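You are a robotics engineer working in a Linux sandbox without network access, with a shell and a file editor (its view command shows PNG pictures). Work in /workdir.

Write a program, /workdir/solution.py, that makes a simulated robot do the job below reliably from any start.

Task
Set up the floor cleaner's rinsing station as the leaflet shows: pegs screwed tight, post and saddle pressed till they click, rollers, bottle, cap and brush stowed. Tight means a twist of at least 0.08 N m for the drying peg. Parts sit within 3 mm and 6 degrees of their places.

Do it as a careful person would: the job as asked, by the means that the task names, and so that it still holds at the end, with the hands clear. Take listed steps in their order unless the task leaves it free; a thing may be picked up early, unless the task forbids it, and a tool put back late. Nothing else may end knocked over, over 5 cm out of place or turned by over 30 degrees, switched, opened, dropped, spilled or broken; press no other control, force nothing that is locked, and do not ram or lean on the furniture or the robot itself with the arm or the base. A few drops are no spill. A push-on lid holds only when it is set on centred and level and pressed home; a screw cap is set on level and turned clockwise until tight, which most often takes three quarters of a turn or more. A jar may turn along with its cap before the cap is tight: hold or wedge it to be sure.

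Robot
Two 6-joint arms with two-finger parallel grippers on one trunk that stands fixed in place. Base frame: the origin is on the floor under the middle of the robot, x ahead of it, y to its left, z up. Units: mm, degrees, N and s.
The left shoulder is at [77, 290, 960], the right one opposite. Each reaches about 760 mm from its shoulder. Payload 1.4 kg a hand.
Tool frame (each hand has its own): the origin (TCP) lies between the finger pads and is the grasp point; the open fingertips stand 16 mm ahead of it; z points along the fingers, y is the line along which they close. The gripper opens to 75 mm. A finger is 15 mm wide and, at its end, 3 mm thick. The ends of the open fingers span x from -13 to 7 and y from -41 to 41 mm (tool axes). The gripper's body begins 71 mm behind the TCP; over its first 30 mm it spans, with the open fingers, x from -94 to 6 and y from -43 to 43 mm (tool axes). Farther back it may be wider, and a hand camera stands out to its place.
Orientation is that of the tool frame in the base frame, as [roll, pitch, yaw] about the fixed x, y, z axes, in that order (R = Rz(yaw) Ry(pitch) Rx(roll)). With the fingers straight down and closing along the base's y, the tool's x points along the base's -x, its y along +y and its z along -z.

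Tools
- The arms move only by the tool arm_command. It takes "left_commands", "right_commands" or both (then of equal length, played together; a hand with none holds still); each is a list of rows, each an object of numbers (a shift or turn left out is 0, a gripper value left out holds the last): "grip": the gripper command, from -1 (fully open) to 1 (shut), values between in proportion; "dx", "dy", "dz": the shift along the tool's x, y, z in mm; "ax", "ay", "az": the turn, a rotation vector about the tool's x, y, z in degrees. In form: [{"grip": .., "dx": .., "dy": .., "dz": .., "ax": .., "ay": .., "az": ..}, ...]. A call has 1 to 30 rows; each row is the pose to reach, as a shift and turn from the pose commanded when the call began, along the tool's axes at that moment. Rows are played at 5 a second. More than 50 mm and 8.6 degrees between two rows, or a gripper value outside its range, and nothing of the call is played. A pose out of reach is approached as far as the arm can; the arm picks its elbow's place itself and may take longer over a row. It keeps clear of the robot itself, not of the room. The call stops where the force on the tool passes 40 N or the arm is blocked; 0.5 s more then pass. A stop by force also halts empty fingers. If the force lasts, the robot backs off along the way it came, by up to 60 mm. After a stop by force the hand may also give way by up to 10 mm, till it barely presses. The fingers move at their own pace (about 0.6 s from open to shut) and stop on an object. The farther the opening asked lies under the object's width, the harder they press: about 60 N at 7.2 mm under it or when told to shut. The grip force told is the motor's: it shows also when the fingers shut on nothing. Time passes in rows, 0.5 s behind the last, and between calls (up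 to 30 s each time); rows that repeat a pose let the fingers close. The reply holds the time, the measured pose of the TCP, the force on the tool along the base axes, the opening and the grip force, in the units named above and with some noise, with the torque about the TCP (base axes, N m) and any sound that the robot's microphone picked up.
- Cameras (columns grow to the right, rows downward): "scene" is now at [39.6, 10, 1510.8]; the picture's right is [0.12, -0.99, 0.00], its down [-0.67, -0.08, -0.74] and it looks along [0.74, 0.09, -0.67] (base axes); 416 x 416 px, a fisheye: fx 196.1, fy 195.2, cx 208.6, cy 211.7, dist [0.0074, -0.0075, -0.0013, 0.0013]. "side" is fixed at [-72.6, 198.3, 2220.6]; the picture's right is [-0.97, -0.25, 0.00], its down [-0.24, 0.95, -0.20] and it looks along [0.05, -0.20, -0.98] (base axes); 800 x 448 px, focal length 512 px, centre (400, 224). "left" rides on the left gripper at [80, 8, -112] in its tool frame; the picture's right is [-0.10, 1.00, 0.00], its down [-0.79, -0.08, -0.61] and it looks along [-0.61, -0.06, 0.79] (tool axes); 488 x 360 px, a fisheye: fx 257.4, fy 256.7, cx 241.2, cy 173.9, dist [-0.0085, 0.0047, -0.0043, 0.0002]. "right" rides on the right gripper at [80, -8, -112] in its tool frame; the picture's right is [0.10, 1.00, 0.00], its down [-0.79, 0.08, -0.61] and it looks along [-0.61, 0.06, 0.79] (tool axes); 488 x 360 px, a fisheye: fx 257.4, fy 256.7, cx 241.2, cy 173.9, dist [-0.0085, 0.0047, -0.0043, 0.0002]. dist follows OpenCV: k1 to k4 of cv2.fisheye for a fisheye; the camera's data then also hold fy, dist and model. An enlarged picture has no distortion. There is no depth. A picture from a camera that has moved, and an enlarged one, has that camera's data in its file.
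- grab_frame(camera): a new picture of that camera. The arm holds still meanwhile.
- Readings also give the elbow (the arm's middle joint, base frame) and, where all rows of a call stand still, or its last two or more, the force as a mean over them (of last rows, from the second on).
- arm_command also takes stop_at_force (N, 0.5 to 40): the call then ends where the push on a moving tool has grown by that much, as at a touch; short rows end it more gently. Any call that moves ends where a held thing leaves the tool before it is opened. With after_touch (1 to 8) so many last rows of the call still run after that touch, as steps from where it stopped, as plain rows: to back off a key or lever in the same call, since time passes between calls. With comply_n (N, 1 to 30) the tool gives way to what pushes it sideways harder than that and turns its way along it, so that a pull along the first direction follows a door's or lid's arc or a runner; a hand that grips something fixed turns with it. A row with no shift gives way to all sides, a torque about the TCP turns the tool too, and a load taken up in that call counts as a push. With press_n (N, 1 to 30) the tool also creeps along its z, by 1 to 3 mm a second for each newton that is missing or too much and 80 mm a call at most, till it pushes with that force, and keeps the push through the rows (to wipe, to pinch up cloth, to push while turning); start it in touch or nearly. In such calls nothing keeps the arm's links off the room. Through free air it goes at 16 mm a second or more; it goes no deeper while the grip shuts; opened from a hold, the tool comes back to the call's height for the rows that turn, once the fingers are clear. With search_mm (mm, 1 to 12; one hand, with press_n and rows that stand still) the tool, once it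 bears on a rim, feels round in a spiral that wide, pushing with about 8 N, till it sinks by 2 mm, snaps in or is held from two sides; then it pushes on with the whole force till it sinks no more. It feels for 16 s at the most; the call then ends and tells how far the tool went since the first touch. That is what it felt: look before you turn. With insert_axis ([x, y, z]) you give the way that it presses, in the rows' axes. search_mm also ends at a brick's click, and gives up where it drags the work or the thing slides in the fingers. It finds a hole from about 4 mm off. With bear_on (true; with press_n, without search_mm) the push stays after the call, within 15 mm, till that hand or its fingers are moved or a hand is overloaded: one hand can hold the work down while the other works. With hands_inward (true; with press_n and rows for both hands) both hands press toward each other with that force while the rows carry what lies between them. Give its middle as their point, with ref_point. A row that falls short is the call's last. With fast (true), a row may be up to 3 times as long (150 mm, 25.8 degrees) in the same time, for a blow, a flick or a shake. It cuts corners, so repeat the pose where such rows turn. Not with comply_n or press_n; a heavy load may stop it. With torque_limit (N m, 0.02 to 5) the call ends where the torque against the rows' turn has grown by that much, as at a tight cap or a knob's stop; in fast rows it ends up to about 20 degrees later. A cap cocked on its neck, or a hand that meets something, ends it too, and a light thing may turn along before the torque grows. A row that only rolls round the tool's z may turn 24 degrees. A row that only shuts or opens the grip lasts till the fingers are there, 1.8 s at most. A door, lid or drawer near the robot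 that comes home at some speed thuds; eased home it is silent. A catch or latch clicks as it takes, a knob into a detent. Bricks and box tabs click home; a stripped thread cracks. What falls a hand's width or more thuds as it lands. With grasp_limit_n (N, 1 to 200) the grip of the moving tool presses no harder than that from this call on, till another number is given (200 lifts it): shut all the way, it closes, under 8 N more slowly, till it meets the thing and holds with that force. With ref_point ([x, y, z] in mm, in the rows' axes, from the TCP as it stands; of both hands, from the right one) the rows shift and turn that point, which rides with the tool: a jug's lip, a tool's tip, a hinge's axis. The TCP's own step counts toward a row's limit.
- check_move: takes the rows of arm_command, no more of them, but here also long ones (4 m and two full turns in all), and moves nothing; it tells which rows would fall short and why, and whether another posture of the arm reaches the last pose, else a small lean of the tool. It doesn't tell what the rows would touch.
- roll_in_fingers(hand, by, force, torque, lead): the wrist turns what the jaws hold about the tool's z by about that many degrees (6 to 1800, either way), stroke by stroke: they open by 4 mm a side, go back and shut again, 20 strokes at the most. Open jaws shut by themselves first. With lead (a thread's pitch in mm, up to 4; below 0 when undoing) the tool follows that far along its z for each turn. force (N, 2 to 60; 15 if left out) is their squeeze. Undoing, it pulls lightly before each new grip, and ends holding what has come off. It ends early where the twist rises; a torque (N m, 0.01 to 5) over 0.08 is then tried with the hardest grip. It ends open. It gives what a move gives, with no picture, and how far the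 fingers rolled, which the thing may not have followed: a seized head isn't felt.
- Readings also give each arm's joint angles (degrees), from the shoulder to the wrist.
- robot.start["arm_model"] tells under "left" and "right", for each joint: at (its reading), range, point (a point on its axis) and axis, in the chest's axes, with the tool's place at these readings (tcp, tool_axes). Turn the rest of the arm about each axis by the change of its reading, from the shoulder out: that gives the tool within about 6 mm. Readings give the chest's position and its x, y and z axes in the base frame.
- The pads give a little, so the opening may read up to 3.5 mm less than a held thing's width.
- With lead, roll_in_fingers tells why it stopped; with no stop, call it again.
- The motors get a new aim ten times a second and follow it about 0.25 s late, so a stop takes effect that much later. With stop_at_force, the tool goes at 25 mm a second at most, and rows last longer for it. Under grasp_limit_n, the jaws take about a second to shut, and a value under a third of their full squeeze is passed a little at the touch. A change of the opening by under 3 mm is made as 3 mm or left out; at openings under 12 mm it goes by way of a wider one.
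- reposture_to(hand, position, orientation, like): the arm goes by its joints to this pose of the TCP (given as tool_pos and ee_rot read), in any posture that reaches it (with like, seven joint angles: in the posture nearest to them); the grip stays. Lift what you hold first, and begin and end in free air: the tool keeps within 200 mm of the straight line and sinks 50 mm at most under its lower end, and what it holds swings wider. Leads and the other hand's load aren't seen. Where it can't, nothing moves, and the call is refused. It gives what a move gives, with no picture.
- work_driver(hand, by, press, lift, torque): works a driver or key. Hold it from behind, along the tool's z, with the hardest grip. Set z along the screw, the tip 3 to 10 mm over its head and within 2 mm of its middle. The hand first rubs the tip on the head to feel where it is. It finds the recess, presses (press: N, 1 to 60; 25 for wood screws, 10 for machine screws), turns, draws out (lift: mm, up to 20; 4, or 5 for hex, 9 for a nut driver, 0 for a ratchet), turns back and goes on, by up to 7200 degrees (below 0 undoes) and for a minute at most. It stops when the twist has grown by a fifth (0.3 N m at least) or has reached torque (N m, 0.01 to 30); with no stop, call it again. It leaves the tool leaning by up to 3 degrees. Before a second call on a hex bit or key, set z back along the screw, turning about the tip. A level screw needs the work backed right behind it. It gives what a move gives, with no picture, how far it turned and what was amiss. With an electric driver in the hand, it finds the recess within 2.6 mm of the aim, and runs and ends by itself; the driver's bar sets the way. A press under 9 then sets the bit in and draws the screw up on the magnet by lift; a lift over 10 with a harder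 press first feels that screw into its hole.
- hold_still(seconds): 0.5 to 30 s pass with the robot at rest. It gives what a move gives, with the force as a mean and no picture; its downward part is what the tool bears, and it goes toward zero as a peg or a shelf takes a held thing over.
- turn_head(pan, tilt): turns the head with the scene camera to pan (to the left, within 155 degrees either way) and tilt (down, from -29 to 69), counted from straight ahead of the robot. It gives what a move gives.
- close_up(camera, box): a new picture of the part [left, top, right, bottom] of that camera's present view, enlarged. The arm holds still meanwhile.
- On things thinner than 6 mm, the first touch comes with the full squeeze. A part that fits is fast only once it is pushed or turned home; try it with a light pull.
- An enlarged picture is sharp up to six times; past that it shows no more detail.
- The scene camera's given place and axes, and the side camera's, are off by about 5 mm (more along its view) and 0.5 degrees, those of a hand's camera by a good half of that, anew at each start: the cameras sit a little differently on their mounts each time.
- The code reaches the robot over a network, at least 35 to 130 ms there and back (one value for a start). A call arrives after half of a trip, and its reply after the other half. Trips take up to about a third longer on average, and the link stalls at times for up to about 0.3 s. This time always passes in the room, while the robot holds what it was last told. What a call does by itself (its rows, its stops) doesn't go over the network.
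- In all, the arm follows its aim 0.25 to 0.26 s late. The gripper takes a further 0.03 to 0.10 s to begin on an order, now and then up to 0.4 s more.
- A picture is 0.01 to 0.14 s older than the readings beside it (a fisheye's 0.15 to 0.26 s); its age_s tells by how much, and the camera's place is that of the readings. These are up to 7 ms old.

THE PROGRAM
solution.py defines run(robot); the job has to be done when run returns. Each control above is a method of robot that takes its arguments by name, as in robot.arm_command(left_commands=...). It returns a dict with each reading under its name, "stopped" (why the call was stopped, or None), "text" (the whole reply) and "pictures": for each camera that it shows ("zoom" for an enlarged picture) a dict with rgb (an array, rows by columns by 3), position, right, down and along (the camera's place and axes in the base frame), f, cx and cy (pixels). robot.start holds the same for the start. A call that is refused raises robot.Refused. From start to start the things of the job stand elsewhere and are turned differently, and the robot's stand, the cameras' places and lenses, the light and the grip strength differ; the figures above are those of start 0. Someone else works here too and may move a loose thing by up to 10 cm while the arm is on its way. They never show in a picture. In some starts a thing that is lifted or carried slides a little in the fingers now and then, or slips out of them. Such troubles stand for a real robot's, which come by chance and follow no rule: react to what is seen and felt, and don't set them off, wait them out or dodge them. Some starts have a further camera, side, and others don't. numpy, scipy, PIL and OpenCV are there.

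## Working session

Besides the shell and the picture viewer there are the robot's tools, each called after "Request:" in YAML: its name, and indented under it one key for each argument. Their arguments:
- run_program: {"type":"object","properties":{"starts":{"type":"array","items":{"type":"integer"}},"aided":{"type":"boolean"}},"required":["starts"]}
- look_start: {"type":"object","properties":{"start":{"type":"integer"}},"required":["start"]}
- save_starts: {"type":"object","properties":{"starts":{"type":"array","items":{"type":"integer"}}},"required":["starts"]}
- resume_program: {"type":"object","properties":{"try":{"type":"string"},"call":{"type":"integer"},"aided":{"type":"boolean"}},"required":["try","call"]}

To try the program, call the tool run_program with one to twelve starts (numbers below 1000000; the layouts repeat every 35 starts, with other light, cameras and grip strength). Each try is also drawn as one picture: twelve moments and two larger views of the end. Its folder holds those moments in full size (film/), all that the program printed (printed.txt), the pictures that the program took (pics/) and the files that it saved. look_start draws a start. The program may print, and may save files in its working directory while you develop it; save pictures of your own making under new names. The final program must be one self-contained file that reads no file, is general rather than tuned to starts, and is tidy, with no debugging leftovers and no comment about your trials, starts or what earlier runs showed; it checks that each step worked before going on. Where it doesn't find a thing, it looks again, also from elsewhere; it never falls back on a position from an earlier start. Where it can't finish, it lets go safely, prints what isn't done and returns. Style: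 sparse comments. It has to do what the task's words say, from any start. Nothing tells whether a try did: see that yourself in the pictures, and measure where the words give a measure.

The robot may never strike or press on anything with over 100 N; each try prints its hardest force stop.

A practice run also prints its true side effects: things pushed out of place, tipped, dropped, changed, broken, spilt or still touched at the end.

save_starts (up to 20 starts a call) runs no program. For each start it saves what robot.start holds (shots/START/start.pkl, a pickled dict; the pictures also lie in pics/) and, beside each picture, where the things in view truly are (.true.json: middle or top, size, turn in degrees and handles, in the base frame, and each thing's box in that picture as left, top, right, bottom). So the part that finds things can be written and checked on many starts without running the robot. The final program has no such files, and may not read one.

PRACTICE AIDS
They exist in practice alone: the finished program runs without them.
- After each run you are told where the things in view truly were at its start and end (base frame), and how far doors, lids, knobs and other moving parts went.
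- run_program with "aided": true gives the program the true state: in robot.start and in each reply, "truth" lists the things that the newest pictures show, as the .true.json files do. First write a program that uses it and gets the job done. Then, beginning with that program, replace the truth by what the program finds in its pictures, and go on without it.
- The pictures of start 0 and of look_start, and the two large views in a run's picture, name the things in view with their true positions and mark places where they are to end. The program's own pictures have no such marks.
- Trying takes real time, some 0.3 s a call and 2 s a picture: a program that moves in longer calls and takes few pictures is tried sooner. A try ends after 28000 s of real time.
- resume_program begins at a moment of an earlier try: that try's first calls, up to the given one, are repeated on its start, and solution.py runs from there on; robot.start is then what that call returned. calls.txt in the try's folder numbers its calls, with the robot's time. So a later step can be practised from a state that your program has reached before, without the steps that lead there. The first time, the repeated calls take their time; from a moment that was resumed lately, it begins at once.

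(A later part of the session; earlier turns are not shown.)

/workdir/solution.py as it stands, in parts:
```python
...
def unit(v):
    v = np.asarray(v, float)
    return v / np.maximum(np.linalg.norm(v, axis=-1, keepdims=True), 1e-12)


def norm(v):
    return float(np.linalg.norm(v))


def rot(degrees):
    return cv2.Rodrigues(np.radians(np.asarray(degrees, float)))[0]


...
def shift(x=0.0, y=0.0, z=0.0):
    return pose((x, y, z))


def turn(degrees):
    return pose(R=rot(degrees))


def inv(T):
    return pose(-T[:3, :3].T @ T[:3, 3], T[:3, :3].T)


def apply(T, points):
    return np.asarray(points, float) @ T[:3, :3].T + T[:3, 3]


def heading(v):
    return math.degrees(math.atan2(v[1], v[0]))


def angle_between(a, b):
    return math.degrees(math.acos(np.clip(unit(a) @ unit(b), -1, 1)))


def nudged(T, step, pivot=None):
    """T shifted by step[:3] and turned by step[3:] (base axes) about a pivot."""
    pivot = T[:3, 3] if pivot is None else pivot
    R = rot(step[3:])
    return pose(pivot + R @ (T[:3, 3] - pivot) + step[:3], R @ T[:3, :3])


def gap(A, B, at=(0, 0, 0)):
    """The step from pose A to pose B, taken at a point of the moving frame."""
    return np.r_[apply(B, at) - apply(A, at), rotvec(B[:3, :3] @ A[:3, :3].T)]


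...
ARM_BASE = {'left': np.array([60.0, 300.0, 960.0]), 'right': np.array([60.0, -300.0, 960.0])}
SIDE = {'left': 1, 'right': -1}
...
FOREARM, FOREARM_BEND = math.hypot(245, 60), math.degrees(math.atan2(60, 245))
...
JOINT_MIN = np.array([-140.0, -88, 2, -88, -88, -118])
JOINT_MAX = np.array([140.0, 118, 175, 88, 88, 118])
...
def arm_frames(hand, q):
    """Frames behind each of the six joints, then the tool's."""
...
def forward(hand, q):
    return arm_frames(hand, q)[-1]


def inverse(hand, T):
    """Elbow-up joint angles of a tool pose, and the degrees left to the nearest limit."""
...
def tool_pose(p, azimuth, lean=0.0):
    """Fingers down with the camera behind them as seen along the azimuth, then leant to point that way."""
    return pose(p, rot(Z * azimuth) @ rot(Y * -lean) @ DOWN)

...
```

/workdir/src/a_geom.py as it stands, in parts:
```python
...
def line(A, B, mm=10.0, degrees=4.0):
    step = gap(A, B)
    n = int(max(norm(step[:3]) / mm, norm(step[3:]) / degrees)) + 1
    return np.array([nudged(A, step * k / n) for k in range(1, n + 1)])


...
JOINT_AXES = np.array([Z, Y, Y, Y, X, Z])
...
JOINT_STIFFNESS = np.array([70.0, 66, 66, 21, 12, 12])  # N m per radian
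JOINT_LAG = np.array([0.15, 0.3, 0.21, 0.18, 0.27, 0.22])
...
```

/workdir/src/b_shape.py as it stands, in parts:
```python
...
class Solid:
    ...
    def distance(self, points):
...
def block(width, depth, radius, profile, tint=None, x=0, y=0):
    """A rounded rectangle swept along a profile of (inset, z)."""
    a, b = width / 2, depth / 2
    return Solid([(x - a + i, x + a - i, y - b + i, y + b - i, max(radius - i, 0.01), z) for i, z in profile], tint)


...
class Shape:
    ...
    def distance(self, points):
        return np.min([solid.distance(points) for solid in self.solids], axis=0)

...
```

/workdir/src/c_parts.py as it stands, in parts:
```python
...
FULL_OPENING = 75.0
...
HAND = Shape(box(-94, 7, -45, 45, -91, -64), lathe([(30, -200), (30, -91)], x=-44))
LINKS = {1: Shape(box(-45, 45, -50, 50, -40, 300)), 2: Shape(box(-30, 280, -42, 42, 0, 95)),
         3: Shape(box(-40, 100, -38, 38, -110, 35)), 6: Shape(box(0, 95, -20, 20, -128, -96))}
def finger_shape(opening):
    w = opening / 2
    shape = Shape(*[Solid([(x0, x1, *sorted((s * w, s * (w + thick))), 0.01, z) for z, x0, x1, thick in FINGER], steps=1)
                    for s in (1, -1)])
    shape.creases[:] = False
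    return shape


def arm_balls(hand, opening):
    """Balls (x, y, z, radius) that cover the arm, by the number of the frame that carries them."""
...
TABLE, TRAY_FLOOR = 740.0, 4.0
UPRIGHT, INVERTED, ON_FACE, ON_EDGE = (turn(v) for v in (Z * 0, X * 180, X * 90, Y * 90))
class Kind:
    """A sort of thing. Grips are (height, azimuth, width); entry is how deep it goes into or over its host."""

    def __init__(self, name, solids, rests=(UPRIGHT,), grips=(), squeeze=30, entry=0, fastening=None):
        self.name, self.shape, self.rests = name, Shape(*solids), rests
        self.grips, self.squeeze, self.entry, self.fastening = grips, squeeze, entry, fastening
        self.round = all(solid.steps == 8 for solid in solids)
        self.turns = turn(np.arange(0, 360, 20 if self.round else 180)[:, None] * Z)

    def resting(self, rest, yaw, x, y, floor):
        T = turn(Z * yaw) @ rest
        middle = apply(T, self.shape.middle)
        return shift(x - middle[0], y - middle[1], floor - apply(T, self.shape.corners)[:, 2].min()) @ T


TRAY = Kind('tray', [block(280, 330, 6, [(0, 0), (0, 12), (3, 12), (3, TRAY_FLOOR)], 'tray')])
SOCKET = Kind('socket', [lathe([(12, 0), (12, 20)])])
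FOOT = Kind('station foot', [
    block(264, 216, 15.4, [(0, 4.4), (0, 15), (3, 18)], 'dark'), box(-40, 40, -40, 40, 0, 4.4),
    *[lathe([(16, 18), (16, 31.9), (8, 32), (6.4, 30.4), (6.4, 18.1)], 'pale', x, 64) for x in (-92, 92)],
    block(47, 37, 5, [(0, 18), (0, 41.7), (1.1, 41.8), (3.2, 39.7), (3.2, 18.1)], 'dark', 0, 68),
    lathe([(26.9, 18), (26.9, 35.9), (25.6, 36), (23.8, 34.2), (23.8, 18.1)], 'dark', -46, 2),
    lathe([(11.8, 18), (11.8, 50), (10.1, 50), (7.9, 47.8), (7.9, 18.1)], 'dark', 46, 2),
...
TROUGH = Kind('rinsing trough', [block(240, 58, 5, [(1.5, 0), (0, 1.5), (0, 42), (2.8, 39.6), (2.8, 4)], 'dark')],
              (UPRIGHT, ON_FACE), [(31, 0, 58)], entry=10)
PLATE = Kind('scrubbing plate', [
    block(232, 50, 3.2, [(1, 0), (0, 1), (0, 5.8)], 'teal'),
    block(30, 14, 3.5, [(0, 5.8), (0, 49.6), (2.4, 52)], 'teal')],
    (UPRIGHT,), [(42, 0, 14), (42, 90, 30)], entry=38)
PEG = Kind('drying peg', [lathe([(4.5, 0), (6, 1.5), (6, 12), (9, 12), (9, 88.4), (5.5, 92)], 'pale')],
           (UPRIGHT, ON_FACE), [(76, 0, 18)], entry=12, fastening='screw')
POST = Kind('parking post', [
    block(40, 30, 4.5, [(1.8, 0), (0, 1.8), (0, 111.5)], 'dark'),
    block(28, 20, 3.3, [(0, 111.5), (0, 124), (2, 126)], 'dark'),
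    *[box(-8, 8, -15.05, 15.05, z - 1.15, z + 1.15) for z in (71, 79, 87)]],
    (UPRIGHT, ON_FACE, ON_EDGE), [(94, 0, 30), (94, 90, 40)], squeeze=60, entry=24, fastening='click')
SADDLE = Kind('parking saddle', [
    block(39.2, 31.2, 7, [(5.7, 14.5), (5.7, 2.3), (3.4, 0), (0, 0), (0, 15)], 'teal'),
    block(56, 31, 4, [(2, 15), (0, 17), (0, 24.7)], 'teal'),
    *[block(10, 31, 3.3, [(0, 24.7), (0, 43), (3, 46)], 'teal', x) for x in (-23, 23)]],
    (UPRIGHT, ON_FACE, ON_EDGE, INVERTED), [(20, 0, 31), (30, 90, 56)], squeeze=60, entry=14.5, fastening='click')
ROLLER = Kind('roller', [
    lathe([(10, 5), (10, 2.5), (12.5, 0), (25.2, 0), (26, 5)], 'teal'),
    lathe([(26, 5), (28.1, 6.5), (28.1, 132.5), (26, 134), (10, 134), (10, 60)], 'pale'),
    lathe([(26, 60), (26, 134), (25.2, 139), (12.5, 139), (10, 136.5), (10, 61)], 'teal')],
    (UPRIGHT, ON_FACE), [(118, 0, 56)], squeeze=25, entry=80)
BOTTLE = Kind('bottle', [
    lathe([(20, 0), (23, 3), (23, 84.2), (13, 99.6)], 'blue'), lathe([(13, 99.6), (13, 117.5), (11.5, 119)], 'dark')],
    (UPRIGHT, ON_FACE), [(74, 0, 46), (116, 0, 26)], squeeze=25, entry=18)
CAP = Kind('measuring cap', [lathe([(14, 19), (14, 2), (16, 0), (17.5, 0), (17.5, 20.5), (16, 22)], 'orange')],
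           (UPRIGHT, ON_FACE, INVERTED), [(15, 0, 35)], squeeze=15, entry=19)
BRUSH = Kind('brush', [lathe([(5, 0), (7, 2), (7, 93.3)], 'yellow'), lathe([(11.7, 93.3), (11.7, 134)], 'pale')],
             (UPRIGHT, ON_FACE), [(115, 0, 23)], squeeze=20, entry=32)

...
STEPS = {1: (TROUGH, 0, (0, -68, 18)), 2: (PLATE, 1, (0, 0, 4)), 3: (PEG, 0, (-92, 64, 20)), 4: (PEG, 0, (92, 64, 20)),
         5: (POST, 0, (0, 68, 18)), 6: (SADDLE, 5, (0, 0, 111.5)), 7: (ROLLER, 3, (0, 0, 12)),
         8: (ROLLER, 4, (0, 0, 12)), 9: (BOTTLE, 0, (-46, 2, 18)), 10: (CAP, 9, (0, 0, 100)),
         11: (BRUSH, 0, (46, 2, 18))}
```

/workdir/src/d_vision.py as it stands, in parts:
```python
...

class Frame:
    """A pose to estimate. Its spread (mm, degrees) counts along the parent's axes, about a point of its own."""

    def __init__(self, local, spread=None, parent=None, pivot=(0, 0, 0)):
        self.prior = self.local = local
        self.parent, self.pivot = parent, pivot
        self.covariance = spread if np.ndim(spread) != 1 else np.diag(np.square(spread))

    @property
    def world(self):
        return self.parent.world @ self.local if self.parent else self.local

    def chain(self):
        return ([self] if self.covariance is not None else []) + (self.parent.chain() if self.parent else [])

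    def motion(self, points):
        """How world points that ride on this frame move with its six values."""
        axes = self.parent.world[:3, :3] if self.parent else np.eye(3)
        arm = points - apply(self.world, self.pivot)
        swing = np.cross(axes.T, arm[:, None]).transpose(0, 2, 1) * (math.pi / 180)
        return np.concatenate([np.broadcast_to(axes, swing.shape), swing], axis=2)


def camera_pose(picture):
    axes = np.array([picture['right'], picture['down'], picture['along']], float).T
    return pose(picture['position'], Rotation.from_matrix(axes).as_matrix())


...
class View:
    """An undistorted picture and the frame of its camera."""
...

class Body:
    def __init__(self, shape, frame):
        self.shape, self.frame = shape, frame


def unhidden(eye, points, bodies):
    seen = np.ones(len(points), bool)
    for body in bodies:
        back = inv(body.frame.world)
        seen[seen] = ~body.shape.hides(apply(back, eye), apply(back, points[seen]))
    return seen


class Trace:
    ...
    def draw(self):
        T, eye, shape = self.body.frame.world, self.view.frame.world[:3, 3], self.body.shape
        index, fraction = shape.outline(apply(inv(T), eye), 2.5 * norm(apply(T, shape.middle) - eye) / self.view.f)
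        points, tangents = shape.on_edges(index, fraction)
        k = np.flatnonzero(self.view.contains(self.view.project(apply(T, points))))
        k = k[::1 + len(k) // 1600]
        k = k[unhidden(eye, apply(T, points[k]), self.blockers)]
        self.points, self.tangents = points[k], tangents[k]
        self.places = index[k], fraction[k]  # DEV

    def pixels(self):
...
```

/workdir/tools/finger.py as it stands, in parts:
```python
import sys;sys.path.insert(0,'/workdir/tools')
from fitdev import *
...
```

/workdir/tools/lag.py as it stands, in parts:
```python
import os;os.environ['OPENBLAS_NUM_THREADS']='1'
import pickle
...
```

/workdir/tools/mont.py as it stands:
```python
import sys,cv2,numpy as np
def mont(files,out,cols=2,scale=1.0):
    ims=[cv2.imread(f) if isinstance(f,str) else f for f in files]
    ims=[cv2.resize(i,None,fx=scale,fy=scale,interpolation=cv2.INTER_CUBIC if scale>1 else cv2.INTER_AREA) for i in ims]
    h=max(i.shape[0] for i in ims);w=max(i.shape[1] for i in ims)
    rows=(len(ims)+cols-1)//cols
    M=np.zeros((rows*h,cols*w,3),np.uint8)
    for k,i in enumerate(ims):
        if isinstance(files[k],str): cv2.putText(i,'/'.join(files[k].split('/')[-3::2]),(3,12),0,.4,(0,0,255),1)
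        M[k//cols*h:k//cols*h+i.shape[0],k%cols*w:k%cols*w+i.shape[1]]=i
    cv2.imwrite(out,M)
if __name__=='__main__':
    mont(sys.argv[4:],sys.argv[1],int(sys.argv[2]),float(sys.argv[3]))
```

View /workdir/v/a.png

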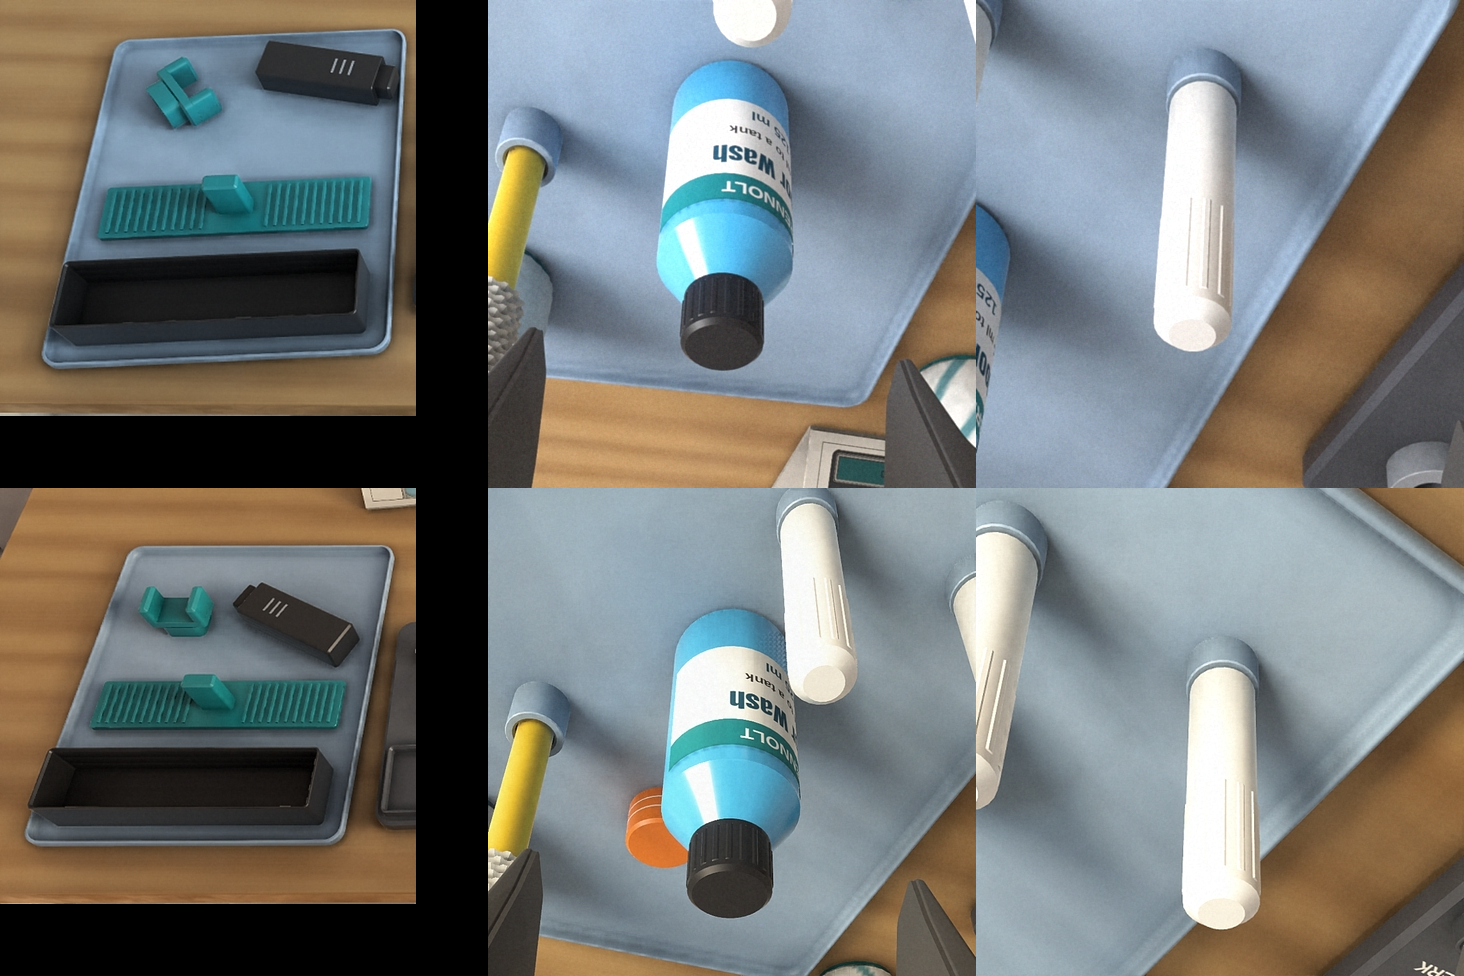

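```bash
cd /workdir; python3 - <<'E'
s=open('src/d_vision.py').read()
a=s.index('class Frame:');b=s.index('    def motion(')
s=s[:a]+'''class Frame:
    """A pose that may ride on another."""

    def __init__(self, local, parent=None):
        self.local, self.parent = local, parent
        self.prior = self.pivot = self.covariance = None

    @property
    def world(self):
        return self.parent.world @ self.local if self.parent else self.local

    def chain(self):
        return [self] + (self.parent.chain() if self.parent else [])

    def attach(self, parent):
        self.local, self.parent = inv(parent.world) @ self.world if parent else self.world, parent

    def loosen(self, spread, pivot=(0, 0, 0)):
        """Readies the frame for a fit. The spread counts along the parent's axes, about a point of its own."""
        self.prior, self.pivot = self.local, pivot
        self.covariance = spread if np.ndim(spread) == 2 else np.diag(np.square(spread))
        return self

'''+s[b:]
s=s.replace('''class Body:
    def __init__(self, shape, frame):
        self.shape, self.frame = shape, frame
''','''class Camera:
    def __init__(self, robot, name, picture, parent=None):
        self.robot, self.name = robot, name
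        self.f, self.centre = picture['f'], np.array([picture['cx'], picture['cy']])
        self.extent = np.array(picture['rgb'].shape[1::-1])
        self.frame = Frame(camera_pose(picture))
        self.frame.attach(parent)

    def enlarge(self, middle, half):
        """A close-up of a square of the picture plane one unit ahead of the fisheye."""
        rays = middle + half * np.array(list(itertools.product((-1, 0, 1), repeat=2)))
        pixels = unit(rays) * np.arctan(np.linalg.norm(rays, axis=1, keepdims=True)) * self.f + self.centre
        u, v = pixels.reshape(3, 3, 2).transpose(2, 0, 1)
        low = np.clip([u[0].max(), v[:, 0].max()], 0, self.extent - 24)
        high = np.clip([u[2].min(), v[:, 2].min()], low + 24, self.extent)
        return self.robot.close_up(camera=self.name, box=[round(float(c)) for c in (*low, *high)])['pictures']['zoom']

    def view(self, points, margin=15):
        p = apply(inv(self.frame.world), points)
        depth = np.maximum(p[:, 2:], 40)
        rays = np.clip(p[:, :2] / depth, (-1.1, -0.8), (1.1, 0.7))
        low, high = rays.min(0), rays.max(0)
        return View(self.enlarge((low + high) / 2, max((high - low).max() / 2 + margin / depth.mean(), 0.14)), self.frame)


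class Body:
    def __init__(self, shape, frame):
        self.shape, self.frame = shape, frame

    @property
    def pose(self):
        return self.frame.world

    @property
    def middle(self):
        return apply(self.pose, self.shape.middle)

    @property
    def corners(self):
        return apply(self.pose, self.shape.corners)


class Thing(Body):
    def __init__(self, kind, T):
        super().__init__(kind.shape, Frame(T))
        self.kind = kind
''')
s=s.replace("        self.places = index[k], fraction[k]  # DEV\n","")
s=s.replace('self.body.frame.world','self.body.pose').replace('inv(body.frame.world)','inv(body.pose)')
open('src/d_vision.py','w').write(s)
s=open('src/c_parts.py').read().replace('block(280, 330, 6,','block(280, 330, 12,');open('src/c_parts.py','w').write(s)
E
cat > src/f_arm.py <<'E'


# ---------------------------------------------------------------- arms

class Trouble(Exception):
    """Something is not as expected; the job has to look again."""


class Arm:
    """One arm. It learns from its camera how its true pose differs from its readings."""
    BASE_SPREAD = (8, 6, 4, 0.3, 0.3, 0.01)
    JOINT_SPREAD = (0.7, 0.6, 1.0, 2.5, 2.0, 2.5)
    END_SPREAD = (0.6, 0.7, 0.6, 0.3, 0.3, 0.3)

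    def __init__(self, robot, hand):
        self.robot, self.hand = robot, hand
        self.errors = np.zeros(18)
        self.covariance = np.diag(np.square(self.BASE_SPREAD + self.JOINT_SPREAD + self.END_SPREAD))
        self.base = self.end = np.eye(4)
        self.links = [Frame(np.eye(4)) for _ in range(7)]
        self.frame, self.held, self.sounds = self.links[6], None, ''
        self.read(robot.start)
        self.camera = Camera(robot, hand, robot.start['pictures'][hand], self.frame)
        self.parking = inverse(hand, tool_pose((180, 540 * SIDE[hand], 1020), 70 * SIDE[hand], 35))
        self.stay()

    def frames(self, q):
        frames = self.base @ arm_frames(self.hand, q + self.errors[6:12])
        frames[6] = frames[6] @ self.end
        return frames

    def solve(self, T):
        return inverse(self.hand, inv(self.base) @ T @ inv(self.end)) - self.errors[6:12]

    def slack(self, q):
        """Degrees left to the nearest joint limit or to a straight elbow."""
        bend = q[..., 2] + min(self.errors[8], 0) - FOREARM_BEND
        return np.minimum(np.minimum(q - JOINT_MIN, JOINT_MAX - q).min(-1), (bend - 14) / 2)

    @property
    def tool(self):
        return self.frame.local

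    @property
    def target(self):
        return self.frames(self.goal)[6]

    def rates(self, places, axes):
        """The tool's step for a degree about each of these axes."""
        return np.c_[np.cross(axes, self.tool[:3, 3] - places) * math.radians(1), axes].T

    def joint_rates(self):
        frames = self.frames(self.q)[:6]
        return self.rates(frames[:, :3, 3], (frames[:, :3, :3] * JOINT_AXES[:, None]).sum(2))

    def error_rates(self):
        return np.c_[np.eye(6, 3), self.rates(ARM_BASE[self.hand], np.eye(3)), self.joint_rates(),
                     np.kron(np.eye(2), self.tool[:3, :3])]

    def loosen(self):
        self.end = nudged(np.eye(4), self.errors[12:])
        self.frame.local = self.frames(self.q)[6]
        J, play = self.error_rates(), 0.12 * self.joint_rates()
        return self.frame.loosen(J @ self.covariance @ J.T + play @ play.T + np.diag([0.3] * 3 + [0.01] * 3))

    def learn(self, spread):
        """Takes in the tool's pose as a fit has found it."""
        seen, expected = self.tool, self.frame.covariance
        gain = self.covariance @ self.error_rates().T @ inv(expected)
        self.errors = self.errors + gain @ gap(self.frame.prior, seen)
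        self.covariance = self.covariance - gain @ (expected - spread) @ gain.T
        self.base = nudged(np.eye(4), self.errors[:6], ARM_BASE[self.hand])
        self.end = nudged(np.eye(4), self.errors[12:])
        self.end = self.end @ inv(self.frames(self.q)[6]) @ seen

    def bodies(self):
        return [Body(HAND, self.frame), Body(finger_shape(self.opening), self.frame)]

    def link_bodies(self):
        return [Body(shape, self.links[k]) for k, shape in LINKS.items()]

    def read(self, reply):
        self.reading = {key.split('_', 1)[1]: value for key, value in reply.items() if key.startswith(self.hand + '_')}
        R = Rotation.from_euler('xyz', self.reading['ee_rot'], degrees=True).as_matrix()
        self.q, self.opening = inverse(self.hand, pose(self.reading['tool_pos'], R)), self.reading['opening']
        self.wrench = np.r_[self.reading.get('mean force', self.reading['contact_force']), self.reading['ft_torque']]
        self.sounds += ' '.join(str(value).lower() for key, value in reply.items() if 'sound' in key)
        for link, T in zip(self.links, self.frames(self.q)):
            link.local = T

    def stay(self):
        """Aims the arm at the pose it is in, so that its aim is known."""
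        self.aim = self.goal = self.q
        self.lead = self.trim = np.zeros(6)
        self.read(self.robot.reposture_to(hand=self.hand, position=list(self.reading['tool_pos']),
                                          orientation=list(self.reading['ee_rot']),
                                          like=list(self.reading['joint angles'])))

    def command(self, rows, **options):
        reply = self.robot.arm_command(**{self.hand + '_commands': rows}, **options)
        self.read(reply)
        if reply['stopped']:
            self.stay()
            raise Trouble(f'the {self.hand} arm was stopped: {reply["stopped"]}')

    def play(self, goals):
        """One row for each set of joint angles, aimed a little ahead of the joints' friction."""
        aims = [self.aim]
        for q in goals:
            self.lead = np.clip(self.lead + 0.6 * (q - self.goal), -JOINT_LAG, JOINT_LAG)
            self.goal, aim = q, q + self.lead + self.trim
            aims += list(np.linspace(aims[-1], aim, 2 + int(self.strides(np.array([aims[-1], aim]))[0] / 40))[1:])
        for k in range(1, len(aims), 30):
            steps = inv(forward(self.hand, self.aim)) @ forward(self.hand, np.array(aims[k:k + 30]))
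            self.aim = aims[k:k + 30][-1]
            self.command([dict(zip(('dx', 'dy', 'dz', 'ax', 'ay', 'az'), map(float, gap(np.eye(4), T)))) for T in steps])

    def strides(self, path):
        """Lengths of a path's steps in mm, a degree of the tool's turn counting as five."""
        T = forward(self.hand, path)
        steps = T[1:] - T[:-1]
        swing = np.degrees(np.linalg.norm(steps[:, :3, :3], axis=(1, 2)) / math.sqrt(2))
        return np.maximum(np.linalg.norm(steps[:, :3, 3], axis=1), 5 * swing)

    def follow(self, path, pace):
        """Goes along closely spaced joint angles at so many mm a row, starting and ending gently."""
        path = np.vstack([self.goal, path])
        way = np.r_[0, np.cumsum(np.maximum(self.strides(path), 2 * np.abs(np.diff(path, axis=0)).max(1)) + 1e-9)]
        rows = np.arange(1, int(way[-1] / pace) + 3)
        marks = np.cumsum(np.minimum(np.minimum(rows, rows[::-1]), 3))
        self.play(np.array([np.interp(marks * way[-1] / marks[-1], way, joint) for joint in path.T]).T)

    def glide(self, T, pace=10):
        path = self.solve(line(self.target, T))
        if self.slack(path[-1]) < -2:
            raise Trouble(f'the {self.hand} arm does not reach far enough')
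        self.follow(path, pace)

    def settle(self, tolerance=0.7):
        """Trims the aim till the readings show the tool at its target."""
        for _ in range(4):
            if norm(gap(self.tool, self.target, at=(0, 0, 30))[:3] * (1, 1, 0.6)) < tolerance:
                return
            miss = np.clip(self.goal - self.q, -1, 1)
            self.trim = self.trim + 0.9 * miss
            self.play([self.goal])

    def press(self, newtons):
        """Aims the soft joints so that the tool bears straight down with about this force."""
        J = self.joint_rates() * np.repeat([math.degrees(0.001), 1], 3)[:, None]
        missing = np.degrees(J.T @ (self.wrench - np.r_[0, 0, newtons, 0, 0, 0]) / JOINT_STIFFNESS)
        self.play(self.goal + np.outer([0.3, 0.6, 0.85, 1, 1, 1], missing))

    def relax(self):
        self.play(np.linspace(self.goal, self.q - self.trim, 6)[1:])

    def open(self, opening=FULL_OPENING):
        self.command([{'grip': float(1 - 2 * min(opening / FULL_OPENING, 1))}])

    def close(self, squeeze):
        self.command([{'grip': 1.0}] * 2, grasp_limit_n=float(squeeze))
E
cat > src/g_plan.py <<'E'


# ---------------------------------------------------------------- planning

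APPROACH, LIFT, HOVER = 65.0, 32.0, 22.0


def free_space(obstacles, points):
    flat = points.reshape(-1, 3)
    room = np.minimum(flat[:, 2] - TABLE, 70)
    for body in obstacles:
        low, high = body.corners.min(0) - 65, body.corners.max(0) + 65
        near = np.flatnonzero((flat[:, 2] < high[2]) & (flat[:, 1] > low[1]) & (flat[:, 1] < high[1])
                              & (flat[:, 0] > low[0]) & (flat[:, 0] < high[0]))
        if len(near):
            room[near] = np.minimum(room[near], body.shape.distance(apply(inv(body.pose), flat[near])))
    return room.reshape(points.shape[:-1])


def room_round(arm, q, opening, obstacles, load=None):
    """The free space round each ball of the arm and round its load, for many postures."""
    frames, balls = arm.frames(q), arm_balls(arm.hand, opening)
    if load:
        outposts = apply(load.frame.local, load.shape.outposts)
        balls[6] = np.vstack([balls[6], np.c_[outposts, np.full(len(outposts), 2.0)]])
    points = np.concatenate([apply(frames[k], b[:, :3]) for k, b in balls.items()], axis=1)
    return free_space(obstacles, points) - np.concatenate([b[:, 3] for b in balls.values()])


def raised(arm, q, heights):
    """Postures with the tool so much higher, leant outward as far as the reach requires."""
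    T = arm.frames(q)[6]
    across = np.cross(unit((T[:3, 3] - ARM_BASE[arm.hand]) * (1, 1, 0)), Z)
    leant = rot(np.arange(0, 60, 2)[:, None] * across) @ T[:3, :3]
    postures = [q]
    for height in heights[1:]:
        options = arm.solve(pose(T[:3, 3] + Z * height, leant))
        reached = np.flatnonzero(arm.slack(options) >= min(arm.slack(q), 2))
        if not len(reached):
            break
        postures.append(options[reached[0]])
    return np.array(postures)


def route(arm, goal, obstacles):
    """The lowest way up, across and down that keeps clear of everything, as three paths of joint angles."""
    def room(path):
        return room_round(arm, path, arm.opening, obstacles, arm.held).min(1)

    up, down = (raised(arm, q, np.arange(0, 300, 15)) for q in (arm.goal, goal))
    up, down = (path[:np.cumprod(r > min(r[0] - 3, 2)).sum()] for path in (up, down) for r in [room(path)])
    best, best_room = None, 2.0
    for i, j in sorted(itertools.product(range(0, len(up), 2), range(0, len(down), 2)), key=lambda k: sum(k) + max(k)):
        count = 3 + int(np.abs(down[j] - up[i]).sum() / 4)
        across = np.linspace(up[i], down[j], count)
        least = room(across).min()
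        if least > best_room:
            best, best_room = (up[1:i + 1], across, down[:j][::-1]), least
        if least > min(16, count + 2):
            break
    if best is None:
        raise Trouble(f'no clear way for the {arm.hand} arm')
    return best


class Grasp:
    """The tool's pose in a part's frame. A rolled grasp only serves to draw a part nearer."""

    def __init__(self, tool, width, cost=0.0, rolled=False):
        self.tool, self.width, self.cost, self.rolled = tool, width, cost, rolled
        self.opening = min(width + 20, FULL_OPENING)

    def turned(self, T):
        return Grasp(T @ self.tool, self.width, self.cost, self.rolled)


@functools.cache
def grasps_of(kind):
    rolls = (0, -12, 12, -22, 22) if kind.fastening == 'click' else (0,)
    return [Grasp(tool_pose((0, 0, height), azimuth, lean) @ turn(X * roll) @ shift(x=3, z=-short), width,
                  0.006 * short ** 2 + abs(roll) / 6, roll != 0)
            for height, azimuth, width in kind.grips for lean in range(-100, 101, 10)
            for short in (0, 4, 8, 12) for roll in rolls]


def grasp_costs(arm, kind, T, grasps, rise, obstacles, twisting=False):
    """How awkward each grasp is on a part at pose T, and which of the part's like turns makes it least so."""
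    tools = (T @ kind.turns[:, None] @ np.array([g.tool for g in grasps])).reshape(-1, 4, 4)
    openings = np.tile([g.opening for g in grasps], len(kind.turns))
    stages = [arm.solve(tools @ shift(z=-back)) for back in (0, 0.4 * APPROACH, APPROACH)]
    slack = np.min([arm.slack(q) for q in stages + [arm.solve(shift(z=rise) @ tools)]], axis=0)
    cost = np.where((slack > 3) & (tools[:, 2, 2] < -0.2), 0.0, np.inf)
    cost += 3 * np.exp(-np.maximum(slack, 0) / 6) + 2 * (1 + tools[:, 2, 2]) + (stages[0][:, 5] / 160) ** 2
    obstacles = obstacles + [Thing(kind, T)]
    for q, opening in itertools.product(stages, set(openings)):
        k = np.flatnonzero(np.isfinite(cost) & (openings == opening))
        if len(k):
            room = np.sort(room_round(arm, q[k], opening, obstacles), axis=1)[:, :12]
            cost[k] += np.where(room[:, 0] > 1.5, 4 * np.exp(-np.maximum(room, 0) / 4).mean(1), np.inf)
    cost = cost.reshape(len(kind.turns), -1)
    if twisting:
        cost = (np.roll(cost, 1, axis=0) + cost + np.roll(cost, -1, axis=0)) / 3
    return cost.min(0), cost.argmin(0)


class Stop:
    """A pose on a part's way, with what it costs each arm to hold the part there."""

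    def __init__(self, arms, kind, T, rise, obstacles, cost=0.0, twisting=False):
        self.pose, self.cost, self.kind = T, cost, kind
        self.holds = {arm: grasp_costs(arm, kind, T, grasps_of(kind), rise, obstacles, twisting) for arm in arms}
        self.own = np.array([g.cost for g in grasps_of(kind)])
        self.rolled = np.array([g.rolled for g in grasps_of(kind)])

    def move_to(self, other, final=False):
        """The cost, arm and grasp of the best single move from here to the other stop."""
        same_rest = not final and angle_between(self.pose[2, :3], other.pose[2, :3]) < 15
        moves = []
        for arm, (costs, turns) in self.holds.items():
            total = costs + other.holds[arm][0] + self.own + np.where(self.rolled & (not same_rest), np.inf, 0)
            k = int(np.argmin(total))
            moves.append((total[k] + other.cost, arm, grasps_of(self.kind)[k].turned(self.kind.turns[turns[k]])))
        return min(moves, key=lambda move: move[0])


def free_spots(part, trays, obstacles):
    """Poses on the trays in which the part can be set down, upright or lying as it does."""
    kind, up = part.kind, part.pose[2, :3]
    if kind.round and abs(up[2]) < 0.7:
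        face = unit(up * (1, 1, 0))
    else:
        face = np.sign(up) * (np.abs(up) == np.abs(up).max())
    rests = [UPRIGHT] + ([pose(R=Rotation.align_vectors([Z], [face])[0].as_matrix())] if face[2] < 0.5 else [])
    if face[2] < -0.5:
        rests.append(ON_FACE)
    grid = np.array(list(itertools.product(range(-100, 101, 20), range(-120, 121, 20), [TRAY_FLOOR])), float)
    others = [body for body in obstacles if body not in trays]
    for tray, rest in itertools.product(trays, rests):
        for yaw in range(0, 360 if abs(rest[2, 2]) < 0.5 else 1 if kind.round else 180, 30):
            places = apply(tray.pose, grid)
            T = pose(places) @ kind.resting(rest, yaw, 0, 0, 0)
            outposts = apply(T, kind.shape.outposts)
            to_rim = (tray.shape.high[:2] - np.abs(apply(inv(tray.pose), outposts)[..., :2])).min((1, 2))
            room = np.minimum(free_space(others, outposts + Z * 70).min(1), 2 * to_rim - 15)
            for body in others:
                room = np.minimum(room, body.shape.distance(
                    apply(inv(body.pose), outposts).reshape(-1, 3)).reshape(len(T), -1).min(1))
            for favourite in ((370, 0), (370, tray.middle[1])):
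                merit = np.minimum(room, 50) - np.linalg.norm(places[:, :2] - favourite, axis=1) / 3
                k = np.argmax(np.where(room > 14, merit, -np.inf))
                if room[k] > 14:
                    yield T[k]


def next_move(arms, part, seat, trays, obstacles):
    """The arm, the grasp and, unless the part can go straight to its seat, the spot to set it down on."""
    kind = part.kind
    start = Stop(arms, kind, part.pose, LIFT, obstacles)
    end = Stop(arms, kind, seat, kind.entry + HOVER, obstacles, twisting=kind.fastening == 'screw')
    cost, arm, grasp = start.move_to(end, final=True)
    best = cost, arm, grasp, None
    if cost > 9:
        stops = [Stop(arms, kind, T, LIFT, obstacles, cost=3) for T in free_spots(part, trays, obstacles)]
        to_end = [stop.move_to(end, final=True)[0] for stop in stops]
        for stop, rest in zip(stops, to_end):
            cost, arm, grasp = start.move_to(stop)
            if cost < best[0]:
                cost += min([rest] + [stop.move_to(other)[0] + r for other, r in zip(stops, to_end) if r + 5 < rest])
            if cost < best[0]:
                best = cost, arm, grasp, stop.pose
    if not np.isfinite(best[0]):
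        raise Trouble(f'no way to take the {kind.name} to its place')
    return best[1:]
E
cat > tools/build.sh <<'E'
#!/bin/sh
# build.sh [extra dev files]
cd /workdir; cat src/*.py "$@" > solution.py; python3 -m py_compile solution.py
E
chmod +x tools/build.sh
cat > tools/core.py <<'E'
import os;os.environ['OPENBLAS_NUM_THREADS']='1'
import sys,glob,json,pickle,time;sys.path.insert(0,'/workdir/tools')
from mont import mont
for f in sorted(glob.glob('/workdir/src/*.py')):exec(compile(open(f).read(),f,'exec'))
cv2.setNumThreads(1)
np.set_printoptions(precision=2,suppress=True,linewidth=200)
KINDS={k.name.split()[-1]:k for k in (TRAY,FOOT,TROUGH,PLATE,PEG,POST,SADDLE,ROLLER,BOTTLE,CAP,BRUSH)}
def true_thing(t):
    k=KINDS.get(t['name'].split()[-1])
    if k:
        R=rot(Z*t['yaw'])@rot(X*t['tilt']);return Thing(k,pose(np.array(t['centre'])-R@(Z*t['size'][2]/2),R))
def layout(s):
    T={}
    for f in glob.glob(f'/workdir/shots/{s}/pics/*.true.json'):
        for t in json.load(open(f))['things']: T[(t['name'],tuple(t['centre']))]=t
    return [x for x in map(true_thing,T.values()) if x]
class Fake:
    def __init__(s,n):s.start=pickle.load(open(f'/workdir/shots/{n}/start.pkl','rb'))
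    def reposture_to(s,**k):return s.start
E
cat > tools/plantest.py <<'E'
from core import *
for s in map(int,sys.argv[1:]):
    th=layout(s);R=Fake(s);arms=[Arm(R,h) for h in SIDE];t0=time.time()
    trays=[t for t in th if t.kind is TRAY];done={0:[t for t in th if t.kind is FOOT][0]};out=[]
    for n,(kind,host,off) in STEPS.items():
        seat=done[host].pose@pose(off)
        c=[t for t in th if t.kind is kind and t not in done.values()]
        if not c:p=Thing(kind,seat);th.append(p);done[n]=p;continue
        p=c[0];o=kind.name.split()[-1][:4]+':'
        for k in range(4):
            try:arm,g,spot=next_move(arms,p,seat,trays,[t for t in th if t is not p])
            except Trouble as e:o+='FAIL';break
            o+=f"{arm.hand[0].upper()}{angle_between(-Z,(p.pose@g.tool)[:3,2]):.0f}"+('r' if g.rolled else '')+('>' if spot is not None else '')
            if spot is None:break
            p.frame.local=spot
        p.frame.local=seat;done[n]=p
        if 'FAIL' not in o:o+='(%.0f)'%grasp_costs(arm,kind,seat,[g],kind.entry+HOVER,[t for t in th if t is not p])[0][0]
        out.append(o)
    print(s,done[0].middle[:2].round(),round(heading(done[0].pose[:3,0])),' '.join(out),'%.0fs'%(time.time()-t0),flush=True)
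E
cd tools; (python3 plantest.py 0 1 2 3 4 5 6 7 8 9 > /tmp/p1 2>&1 & python3 plantest.py 10 11 12 13 14 15 16 17 18 19 > /tmp/p2 2>&1; wait); cat /tmp/p1 /tmp/p2
```

```text
0 [422.   8.] -92 trou:L0(1) plat:L10(1) peg:R40(1) peg:R20(1) post:L0>L30(2) sadd:L10>L20(2) roll:R50(2) roll:R30(1) bott:R20(1) cap:R20(1) brus:R20(1) 11s
1 [371.  40.] 162 trou:L0(1) plat:L0(1) peg:R10(1) peg:R10(1) post:FAIL sadd:L40(2) roll:R40(1) roll:R20(1) bott:R20(1) cap:R30(1) brus:R10(1) 6s
2 [466. -12.] -98 trou:L10(1) plat:L10(1) peg:L40(1) peg:R20(1) post:FAIL sadd:L20(2) roll:R60(2) roll:R30(1) bott:R30(1) cap:R30(1) brus:R20(1) 6s
3 [429.  46.] 18 trou:L20(1) plat:L20(1) peg:R10(1) peg:L40(1) post:L20(1) sadd:FAIL roll:R30(1) roll:R50(2) bott:R20(1) cap:R20(1) brus:R30(1) 6s
4 [350. -10.] 11 trou:L10(1) plat:L20(1) peg:R10(1) peg:R20(1) post:L20(2) sadd:L30(2) roll:R20(1) roll:R40(1) bott:R10(0) cap:R10(1) brus:R20(1) 2s
5 [413. 119.] -88 trou:L0(1) plat:L0(1) peg:L20(1) peg:R30(1) post:L10>L30(2) sadd:L20(1) roll:L60(2) roll:R40(1) bott:L40(1) cap:R40(1) brus:R30(1) 6s
6 [489. 102.] -101 trou:L0(1) plat:L10(0) peg:L30(1) peg:R30(1) post:L10>L30(2) sadd:FAIL roll:L60(2) roll:R40(1) bott:R50(1) cap:R50(1) brus:R40(1) 10s
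7 [441. -13.] -3 trou:L20(2) plat:L30(1) peg:R10(1) peg:R40(1) post:FAIL sadd:L20(1) roll:R40(1) roll:R50(2) bott:R10(1) cap:R10(1) brus:R30(1) 6s
8 [516.  49.] -89 trou:L10(1) plat:L10(1) peg:L40(1) peg:R40(1) post:L10>L30(2) sadd:L16r>L30(2) roll:L70(2) roll:R50(1) bott:R40(1) cap:R40(1) brus:R30(1) 10s
9 [379. -56.] -88 trou:L10(1) plat:L10(1) peg:R20(1) peg:R10(1) post:L10>L30(2) sadd:L30(2) roll:R40(1) roll:R30(1) bott:R10(1) cap:R10(1) brus:R10(1) 6s
10 [408. -88.] 4 trou:R40(1) plat:L40(1) peg:R10(1) peg:R20(1) post:L10>L30(2) sadd:L10>L20(2) roll:R40(1) roll:R40(1) bott:R10(0) cap:R10(1) brus:R20(1) 10s
11 [449.  54.] -84 trou:L0(1) plat:L10(1) peg:L30(1) peg:R30(1) post:L10>L30(2) sadd:L16r>L20(2) roll:R60(2) roll:R40(1) bott:R30(1) cap:R30(1) brus:R30(1) 10s
12 [287. -98.] 102 trou:L10(1) plat:L20(1) peg:R0(0) peg:R0(1) post:L10>R30(2) sadd:L0>R30(2) roll:R10(1) roll:R20(1) bott:R10(0) cap:R10(1) brus:R10(1) 11s
13 [449.  35.] -85 trou:L0(1) plat:L10(1) peg:L40(1) peg:R30(1) post:FAIL sadd:FAIL roll:R60(2) roll:R40(1) bott:R30(1) cap:R30(1) brus:R20(1) 10s
14 [425. -54.] -101 trou:L10(1) plat:L10(1) peg:R30(1) peg:R10(1) post:L16r>L30(2) sadd:L30(2) roll:R40(1) roll:R30(1) bott:R20(1) cap:R20(1) brus:R10(1) 6s
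15 [368. -57.] -88 trou:L0(1) plat:L10(1) peg:R20(1) peg:R10(1) post:L30(2) sadd:L30(1) roll:R30(1) roll:R20(1) bott:R10(0) cap:R10(1) brus:R10(1) 1s
16 [365. -86.] -83 trou:L10(1) plat:L10(1) peg:R10(1) peg:R10(1) post:R40>R10(1) sadd:L0>L30(2) roll:R30(1) roll:R20(1) bott:R10(0) cap:R10(1) brus:R10(1) 12s
17 [442.  29.] 2 trou:L20(1) plat:L20(1) peg:R20(1) peg:R40(1) post:L10>L30(2) sadd:FAIL roll:R30(1) roll:R50(2) bott:R20(1) cap:R20(1) brus:R30(1) 9s
18 [377. -42.] -83 trou:L0(1) plat:L10(1) peg:R20(1) peg:R10(1) post:L30(1) sadd:L0>L20(2) roll:R30(1) roll:R20(1) bott:R10(1) cap:R20(1) brus:R10(1) 5s
19 [377. 100.] -86 trou:L0(1) plat:L0(1) peg:L10(1) peg:R20(1) post:FAIL sadd:L0>L30(2) roll:L50(1) roll:R30(1) bott:R30(1) cap:R30(1) brus:R20(1) 11s
```

```bash
cd /workdir/tools; cat > /tmp/a.py <<'E'
import sys;sys.path.insert(0,'/workdir/tools')
from core import *
for s,kind in [(1,POST),(2,POST),(7,POST),(13,POST),(19,POST),(3,SADDLE),(6,SADDLE),(13,SADDLE),(17,SADDLE)]:
    th=layout(s);R=Fake(s);arms=[Arm(R,h) for h in SIDE]
    p=[t for t in th if t.kind is kind][0];obs=[t for t in th if t is not p and t.kind not in(TROUGH,PLATE,POST)]
    st=Stop(arms,kind,p.pose,LIFT,obs);c,tn=st.holds[arms[0]];k=np.argsort(c+st.own)[:3]
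    s0=Stop(arms,kind,shift(z=30)@p.pose,0,[]);c0=s0.holds[arms[0]][0]
    tray=max([t for t in th if t.kind is TRAY],key=lambda t:t.middle[1])
    print(s,kind.name,p.middle.round(),'r %.0f'%norm((p.middle-ARM_BASE['left'])[:2]),'axis',p.pose[:3,2],'in tray',apply(inv(tray.pose),p.middle).round(),np.isfinite(c).sum(),np.isfinite(c0).sum(),(c+st.own)[k],st.rolled[k],len(list(free_spots(p,[t for t in th if t.kind is TRAY],obs))))
E
python3 /tmp/a.py
```

```text
1 parking post [502. 347. 759.] r 444 axis [-0.24  0.97  0.  ] in tray [ 49. 112.  19.] 0 222 [inf inf inf] [False  True  True] 72
2 parking post [639. 264. 755.] r 580 axis [-0.07 -1.    0.  ] in tray [ 46. 206.  15.] 0 152 [inf inf inf] [False  True  True] 66
7 parking post [555. 276. 759.] r 496 axis [0.21 0.98 0.  ] in tray [ 11. 103.  19.] 0 175 [inf inf inf] [False  True  True] 72
13 parking post [610. 439. 759.] r 567 axis [0.39 0.92 0.  ] in tray [-72. 123.  19.] 0 46 [inf inf inf] [False  True  True] 66
19 parking post [451. 374. 759.] r 398 axis [0.64 0.77 0.  ] in tray [ 45. 110.  19.] 0 79 [inf inf inf] [False  True  True] 66
3 parking saddle [588. 417. 760.] r 541 axis [1.   0.07 0.  ] in tray [-48. 135.  20.] 0 0 [inf inf inf] [False  True  True] 72
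6 parking saddle [594. 447. 760.] r 554 axis [ 0.99 -0.1   0.  ] in tray [-27.  99.  20.] 0 8 [inf inf inf] [False  True  True] 72
13 parking saddle [622. 349. 760.] r 564 axis [ 0.99 -0.12  0.  ] in tray [ 18. 134.  20.] 0 0 [inf inf inf] [False  True  True] 72
17 parking saddle [607. 303. 760.] r 547 axis [ 1.   -0.05  0.  ] in tray [ 37. 139.  20.] 0 0 [inf inf inf] [False  True  True] 72
```

```bash
cd /workdir; python3 - <<'E'
s=open('src/c_parts.py').read()
for a,b in [("Grips are (height, azimuth, width); entry is how deep it goes into or over its host","Grips are (height, azimuth, width, cost); entry is how deep it goes into or over its host"),
("[(31, 0, 58)]","[(31, 0, 58, 0)]"),("[(42, 0, 14), (42, 90, 30)]","[(42, 0, 14, 0), (42, 90, 30, 1)]"),
("[(76, 0, 18)]","[(76, 0, 18, 0), (40, 0, 18, 3)]"),
("[(94, 0, 30), (94, 90, 40)], squeeze","\n    [(z, *across, cost) for z, cost in ((94, 0), (60, 1.5), (22, 2)) for across in ((0, 30), (90, 40))],\n    squeeze"),
("[(20, 0, 31), (30, 90, 56)], ","[(20, 0, 31, 0), (30, 90, 56, 0), (4, 90, 39, 3)],\n    "),
("[(118, 0, 56)]","[(118, 0, 56, 0), (75, 0, 56, 3)]"),("[(74, 0, 46), (116, 0, 26)]","[(74, 0, 46, 0), (116, 0, 26, 1), (40, 0, 46, 3)]"),
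("[(15, 0, 35)]","[(15, 0, 35, 0)]"),("[(115, 0, 23)]","[(115, 0, 23, 0), (50, 0, 14, 4)]")]:
    assert a in s,a
    s=s.replace(a,b)
s=s.replace("ON_EDGE), \n","ON_EDGE),\n")
open('src/c_parts.py','w').write(s)
s=open('src/g_plan.py').read()
s=s.replace('''                  0.006 * short ** 2 + abs(roll) / 6, roll != 0)
            for height, azimuth, width in kind.grips for lean in range(-100, 101, 10)
            for short in (0, 4, 8, 12) for roll in rolls]''','''                    cost + 0.008 * short ** 2 + abs(roll) / 6, roll != 0)
              for height, azimuth, width, cost in kind.grips for lean in range(-180, 180, 10)
              for short in (0, 4, 8, 12) for roll in rolls]
    return [grasp for grasp in grasps if grasp.rolled or closes_freely(grasp, kind.shape)]''').replace("    return [Grasp(tool_pose","    grasps = [Grasp(tool_pose")
s=s.replace('''@functools.cache
def grasps_of''','''def closes_freely(grasp, shape):
    balls = arm_balls('left', grasp.width)[6]
    return (shape.distance(apply(grasp.tool, balls[:, :3])) - balls[:, 3]).min() > -1


@functools.cache
def grasps_of''')
a=s.index("    tools = (T @ kind.turns");b=s.index("    if twisting:")
s=s[:a]+'''    tools = T @ kind.turns[:, None] @ np.array([g.tool for g in grasps])
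    cost, downward = np.full(tools.shape[:2], np.inf), tools[..., 2, 2] < -0.2
    downward[0, 0] = True
    tools, openings = tools[downward], np.broadcast_to([g.opening for g in grasps], cost.shape)[downward]
    stages = [arm.solve(tools @ shift(z=-back)) for back in (0, 0.4 * APPROACH, APPROACH)]
    slack = np.min([arm.slack(q) for q in stages + [arm.solve(shift(z=rise) @ tools)]], axis=0)
    effort = np.where(slack > 3, 3 * np.exp(-np.abs(slack) / 6), np.inf)
    effort += 2 * (1 + tools[:, 2, 2]) + (stages[0][:, 5] / 160) ** 2
    obstacles = obstacles + [Thing(kind, T)]
    for q, opening in itertools.product(stages, set(openings)):
        k = np.flatnonzero(np.isfinite(effort) & (openings == opening))
        if len(k):
            room = np.sort(room_round(arm, q[k], opening, obstacles), axis=1)[:, :12]
            effort[k] += np.where(room[:, 0] > 1.5, 4 * np.exp(-np.abs(room) / 4).mean(1), np.inf)
    cost[downward] = effort
'''+s[b:]
open('src/g_plan.py','w').write(s)
E
cd tools; (python3 plantest.py 1 2 3 6 7 > /tmp/p1 2>&1 & python3 plantest.py 13 17 19 16 8 > /tmp/p2 2>&1; wait); cat /tmp/p1 /tmp/p2
```

```text
1 [371.  40.] 162 trou:L0(1) plat:L0(1) peg:R10(1) peg:R10(1) post:L50(2) sadd:L40(2) roll:R40(1) roll:R20(1) bott:R10(1) cap:R30(1) brus:R10(1) 3s
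2 [466. -12.] -98 trou:L10(1) plat:L10(1) peg:L40(1) peg:R20(1) post:FAIL sadd:L20(2) roll:R60(2) roll:R30(1) bott:R40(1) cap:R30(1) brus:R20(1) 14s
3 [429.  46.] 18 trou:L20(1) plat:L20(1) peg:R10(1) peg:L50(1) post:L20(1) sadd:L20>L30(2) roll:R30(1) roll:R50(2) bott:R0(1) cap:R20(1) brus:R30(1) 9s
6 [489. 102.] -101 trou:L0(1) plat:L10(0) peg:L30(1) peg:R30(1) post:L10>L30(2) sadd:L30>L30(2) roll:L60(2) roll:R40(1) bott:R50(1) cap:R50(1) brus:R40(1) 19s
7 [441. -13.] -3 trou:L20(2) plat:L30(1) peg:R10(1) peg:R40(1) post:L20(4) sadd:L20(1) roll:R40(1) roll:R50(2) bott:R0(1) cap:R10(1) brus:R30(1) 2s
13 [449.  35.] -85 trou:L0(1) plat:L10(1) peg:L40(1) peg:R30(1) post:L30>L30(2) sadd:L30>L20(2) roll:R60(2) roll:R40(1) bott:R40(1) cap:R30(1) brus:R20(1) 20s
17 [442.  29.] 2 trou:L20(1) plat:L20(1) peg:R20(1) peg:R40(1) post:L20>L30(2) sadd:L30>L30(2) roll:R30(1) roll:R50(2) bott:R0(1) cap:R20(1) brus:R30(1) 18s
19 [377. 100.] -86 trou:L0(1) plat:L0(1) peg:L10(1) peg:R20(1) post:L0>L30(2) sadd:L0>L30(2) roll:L50(1) roll:R30(1) bott:L40(1) cap:R30(1) brus:R20(1) 22s
16 [365. -86.] -83 trou:L10(1) plat:L10(1) peg:R10(1) peg:R10(1) post:R40>R10(1) sadd:L0>L30(2) roll:R30(1) roll:R20(1) bott:R30(1) cap:R10(1) brus:R10(1) 22s
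8 [516.  49.] -89 trou:L10(1) plat:L10(1) peg:L40(1) peg:R40(1) post:L10>L30(2) sadd:L23r>L30(2) roll:L70(2) roll:R50(1) bott:R40(1) cap:R40(1) brus:R30(1) 18s
```

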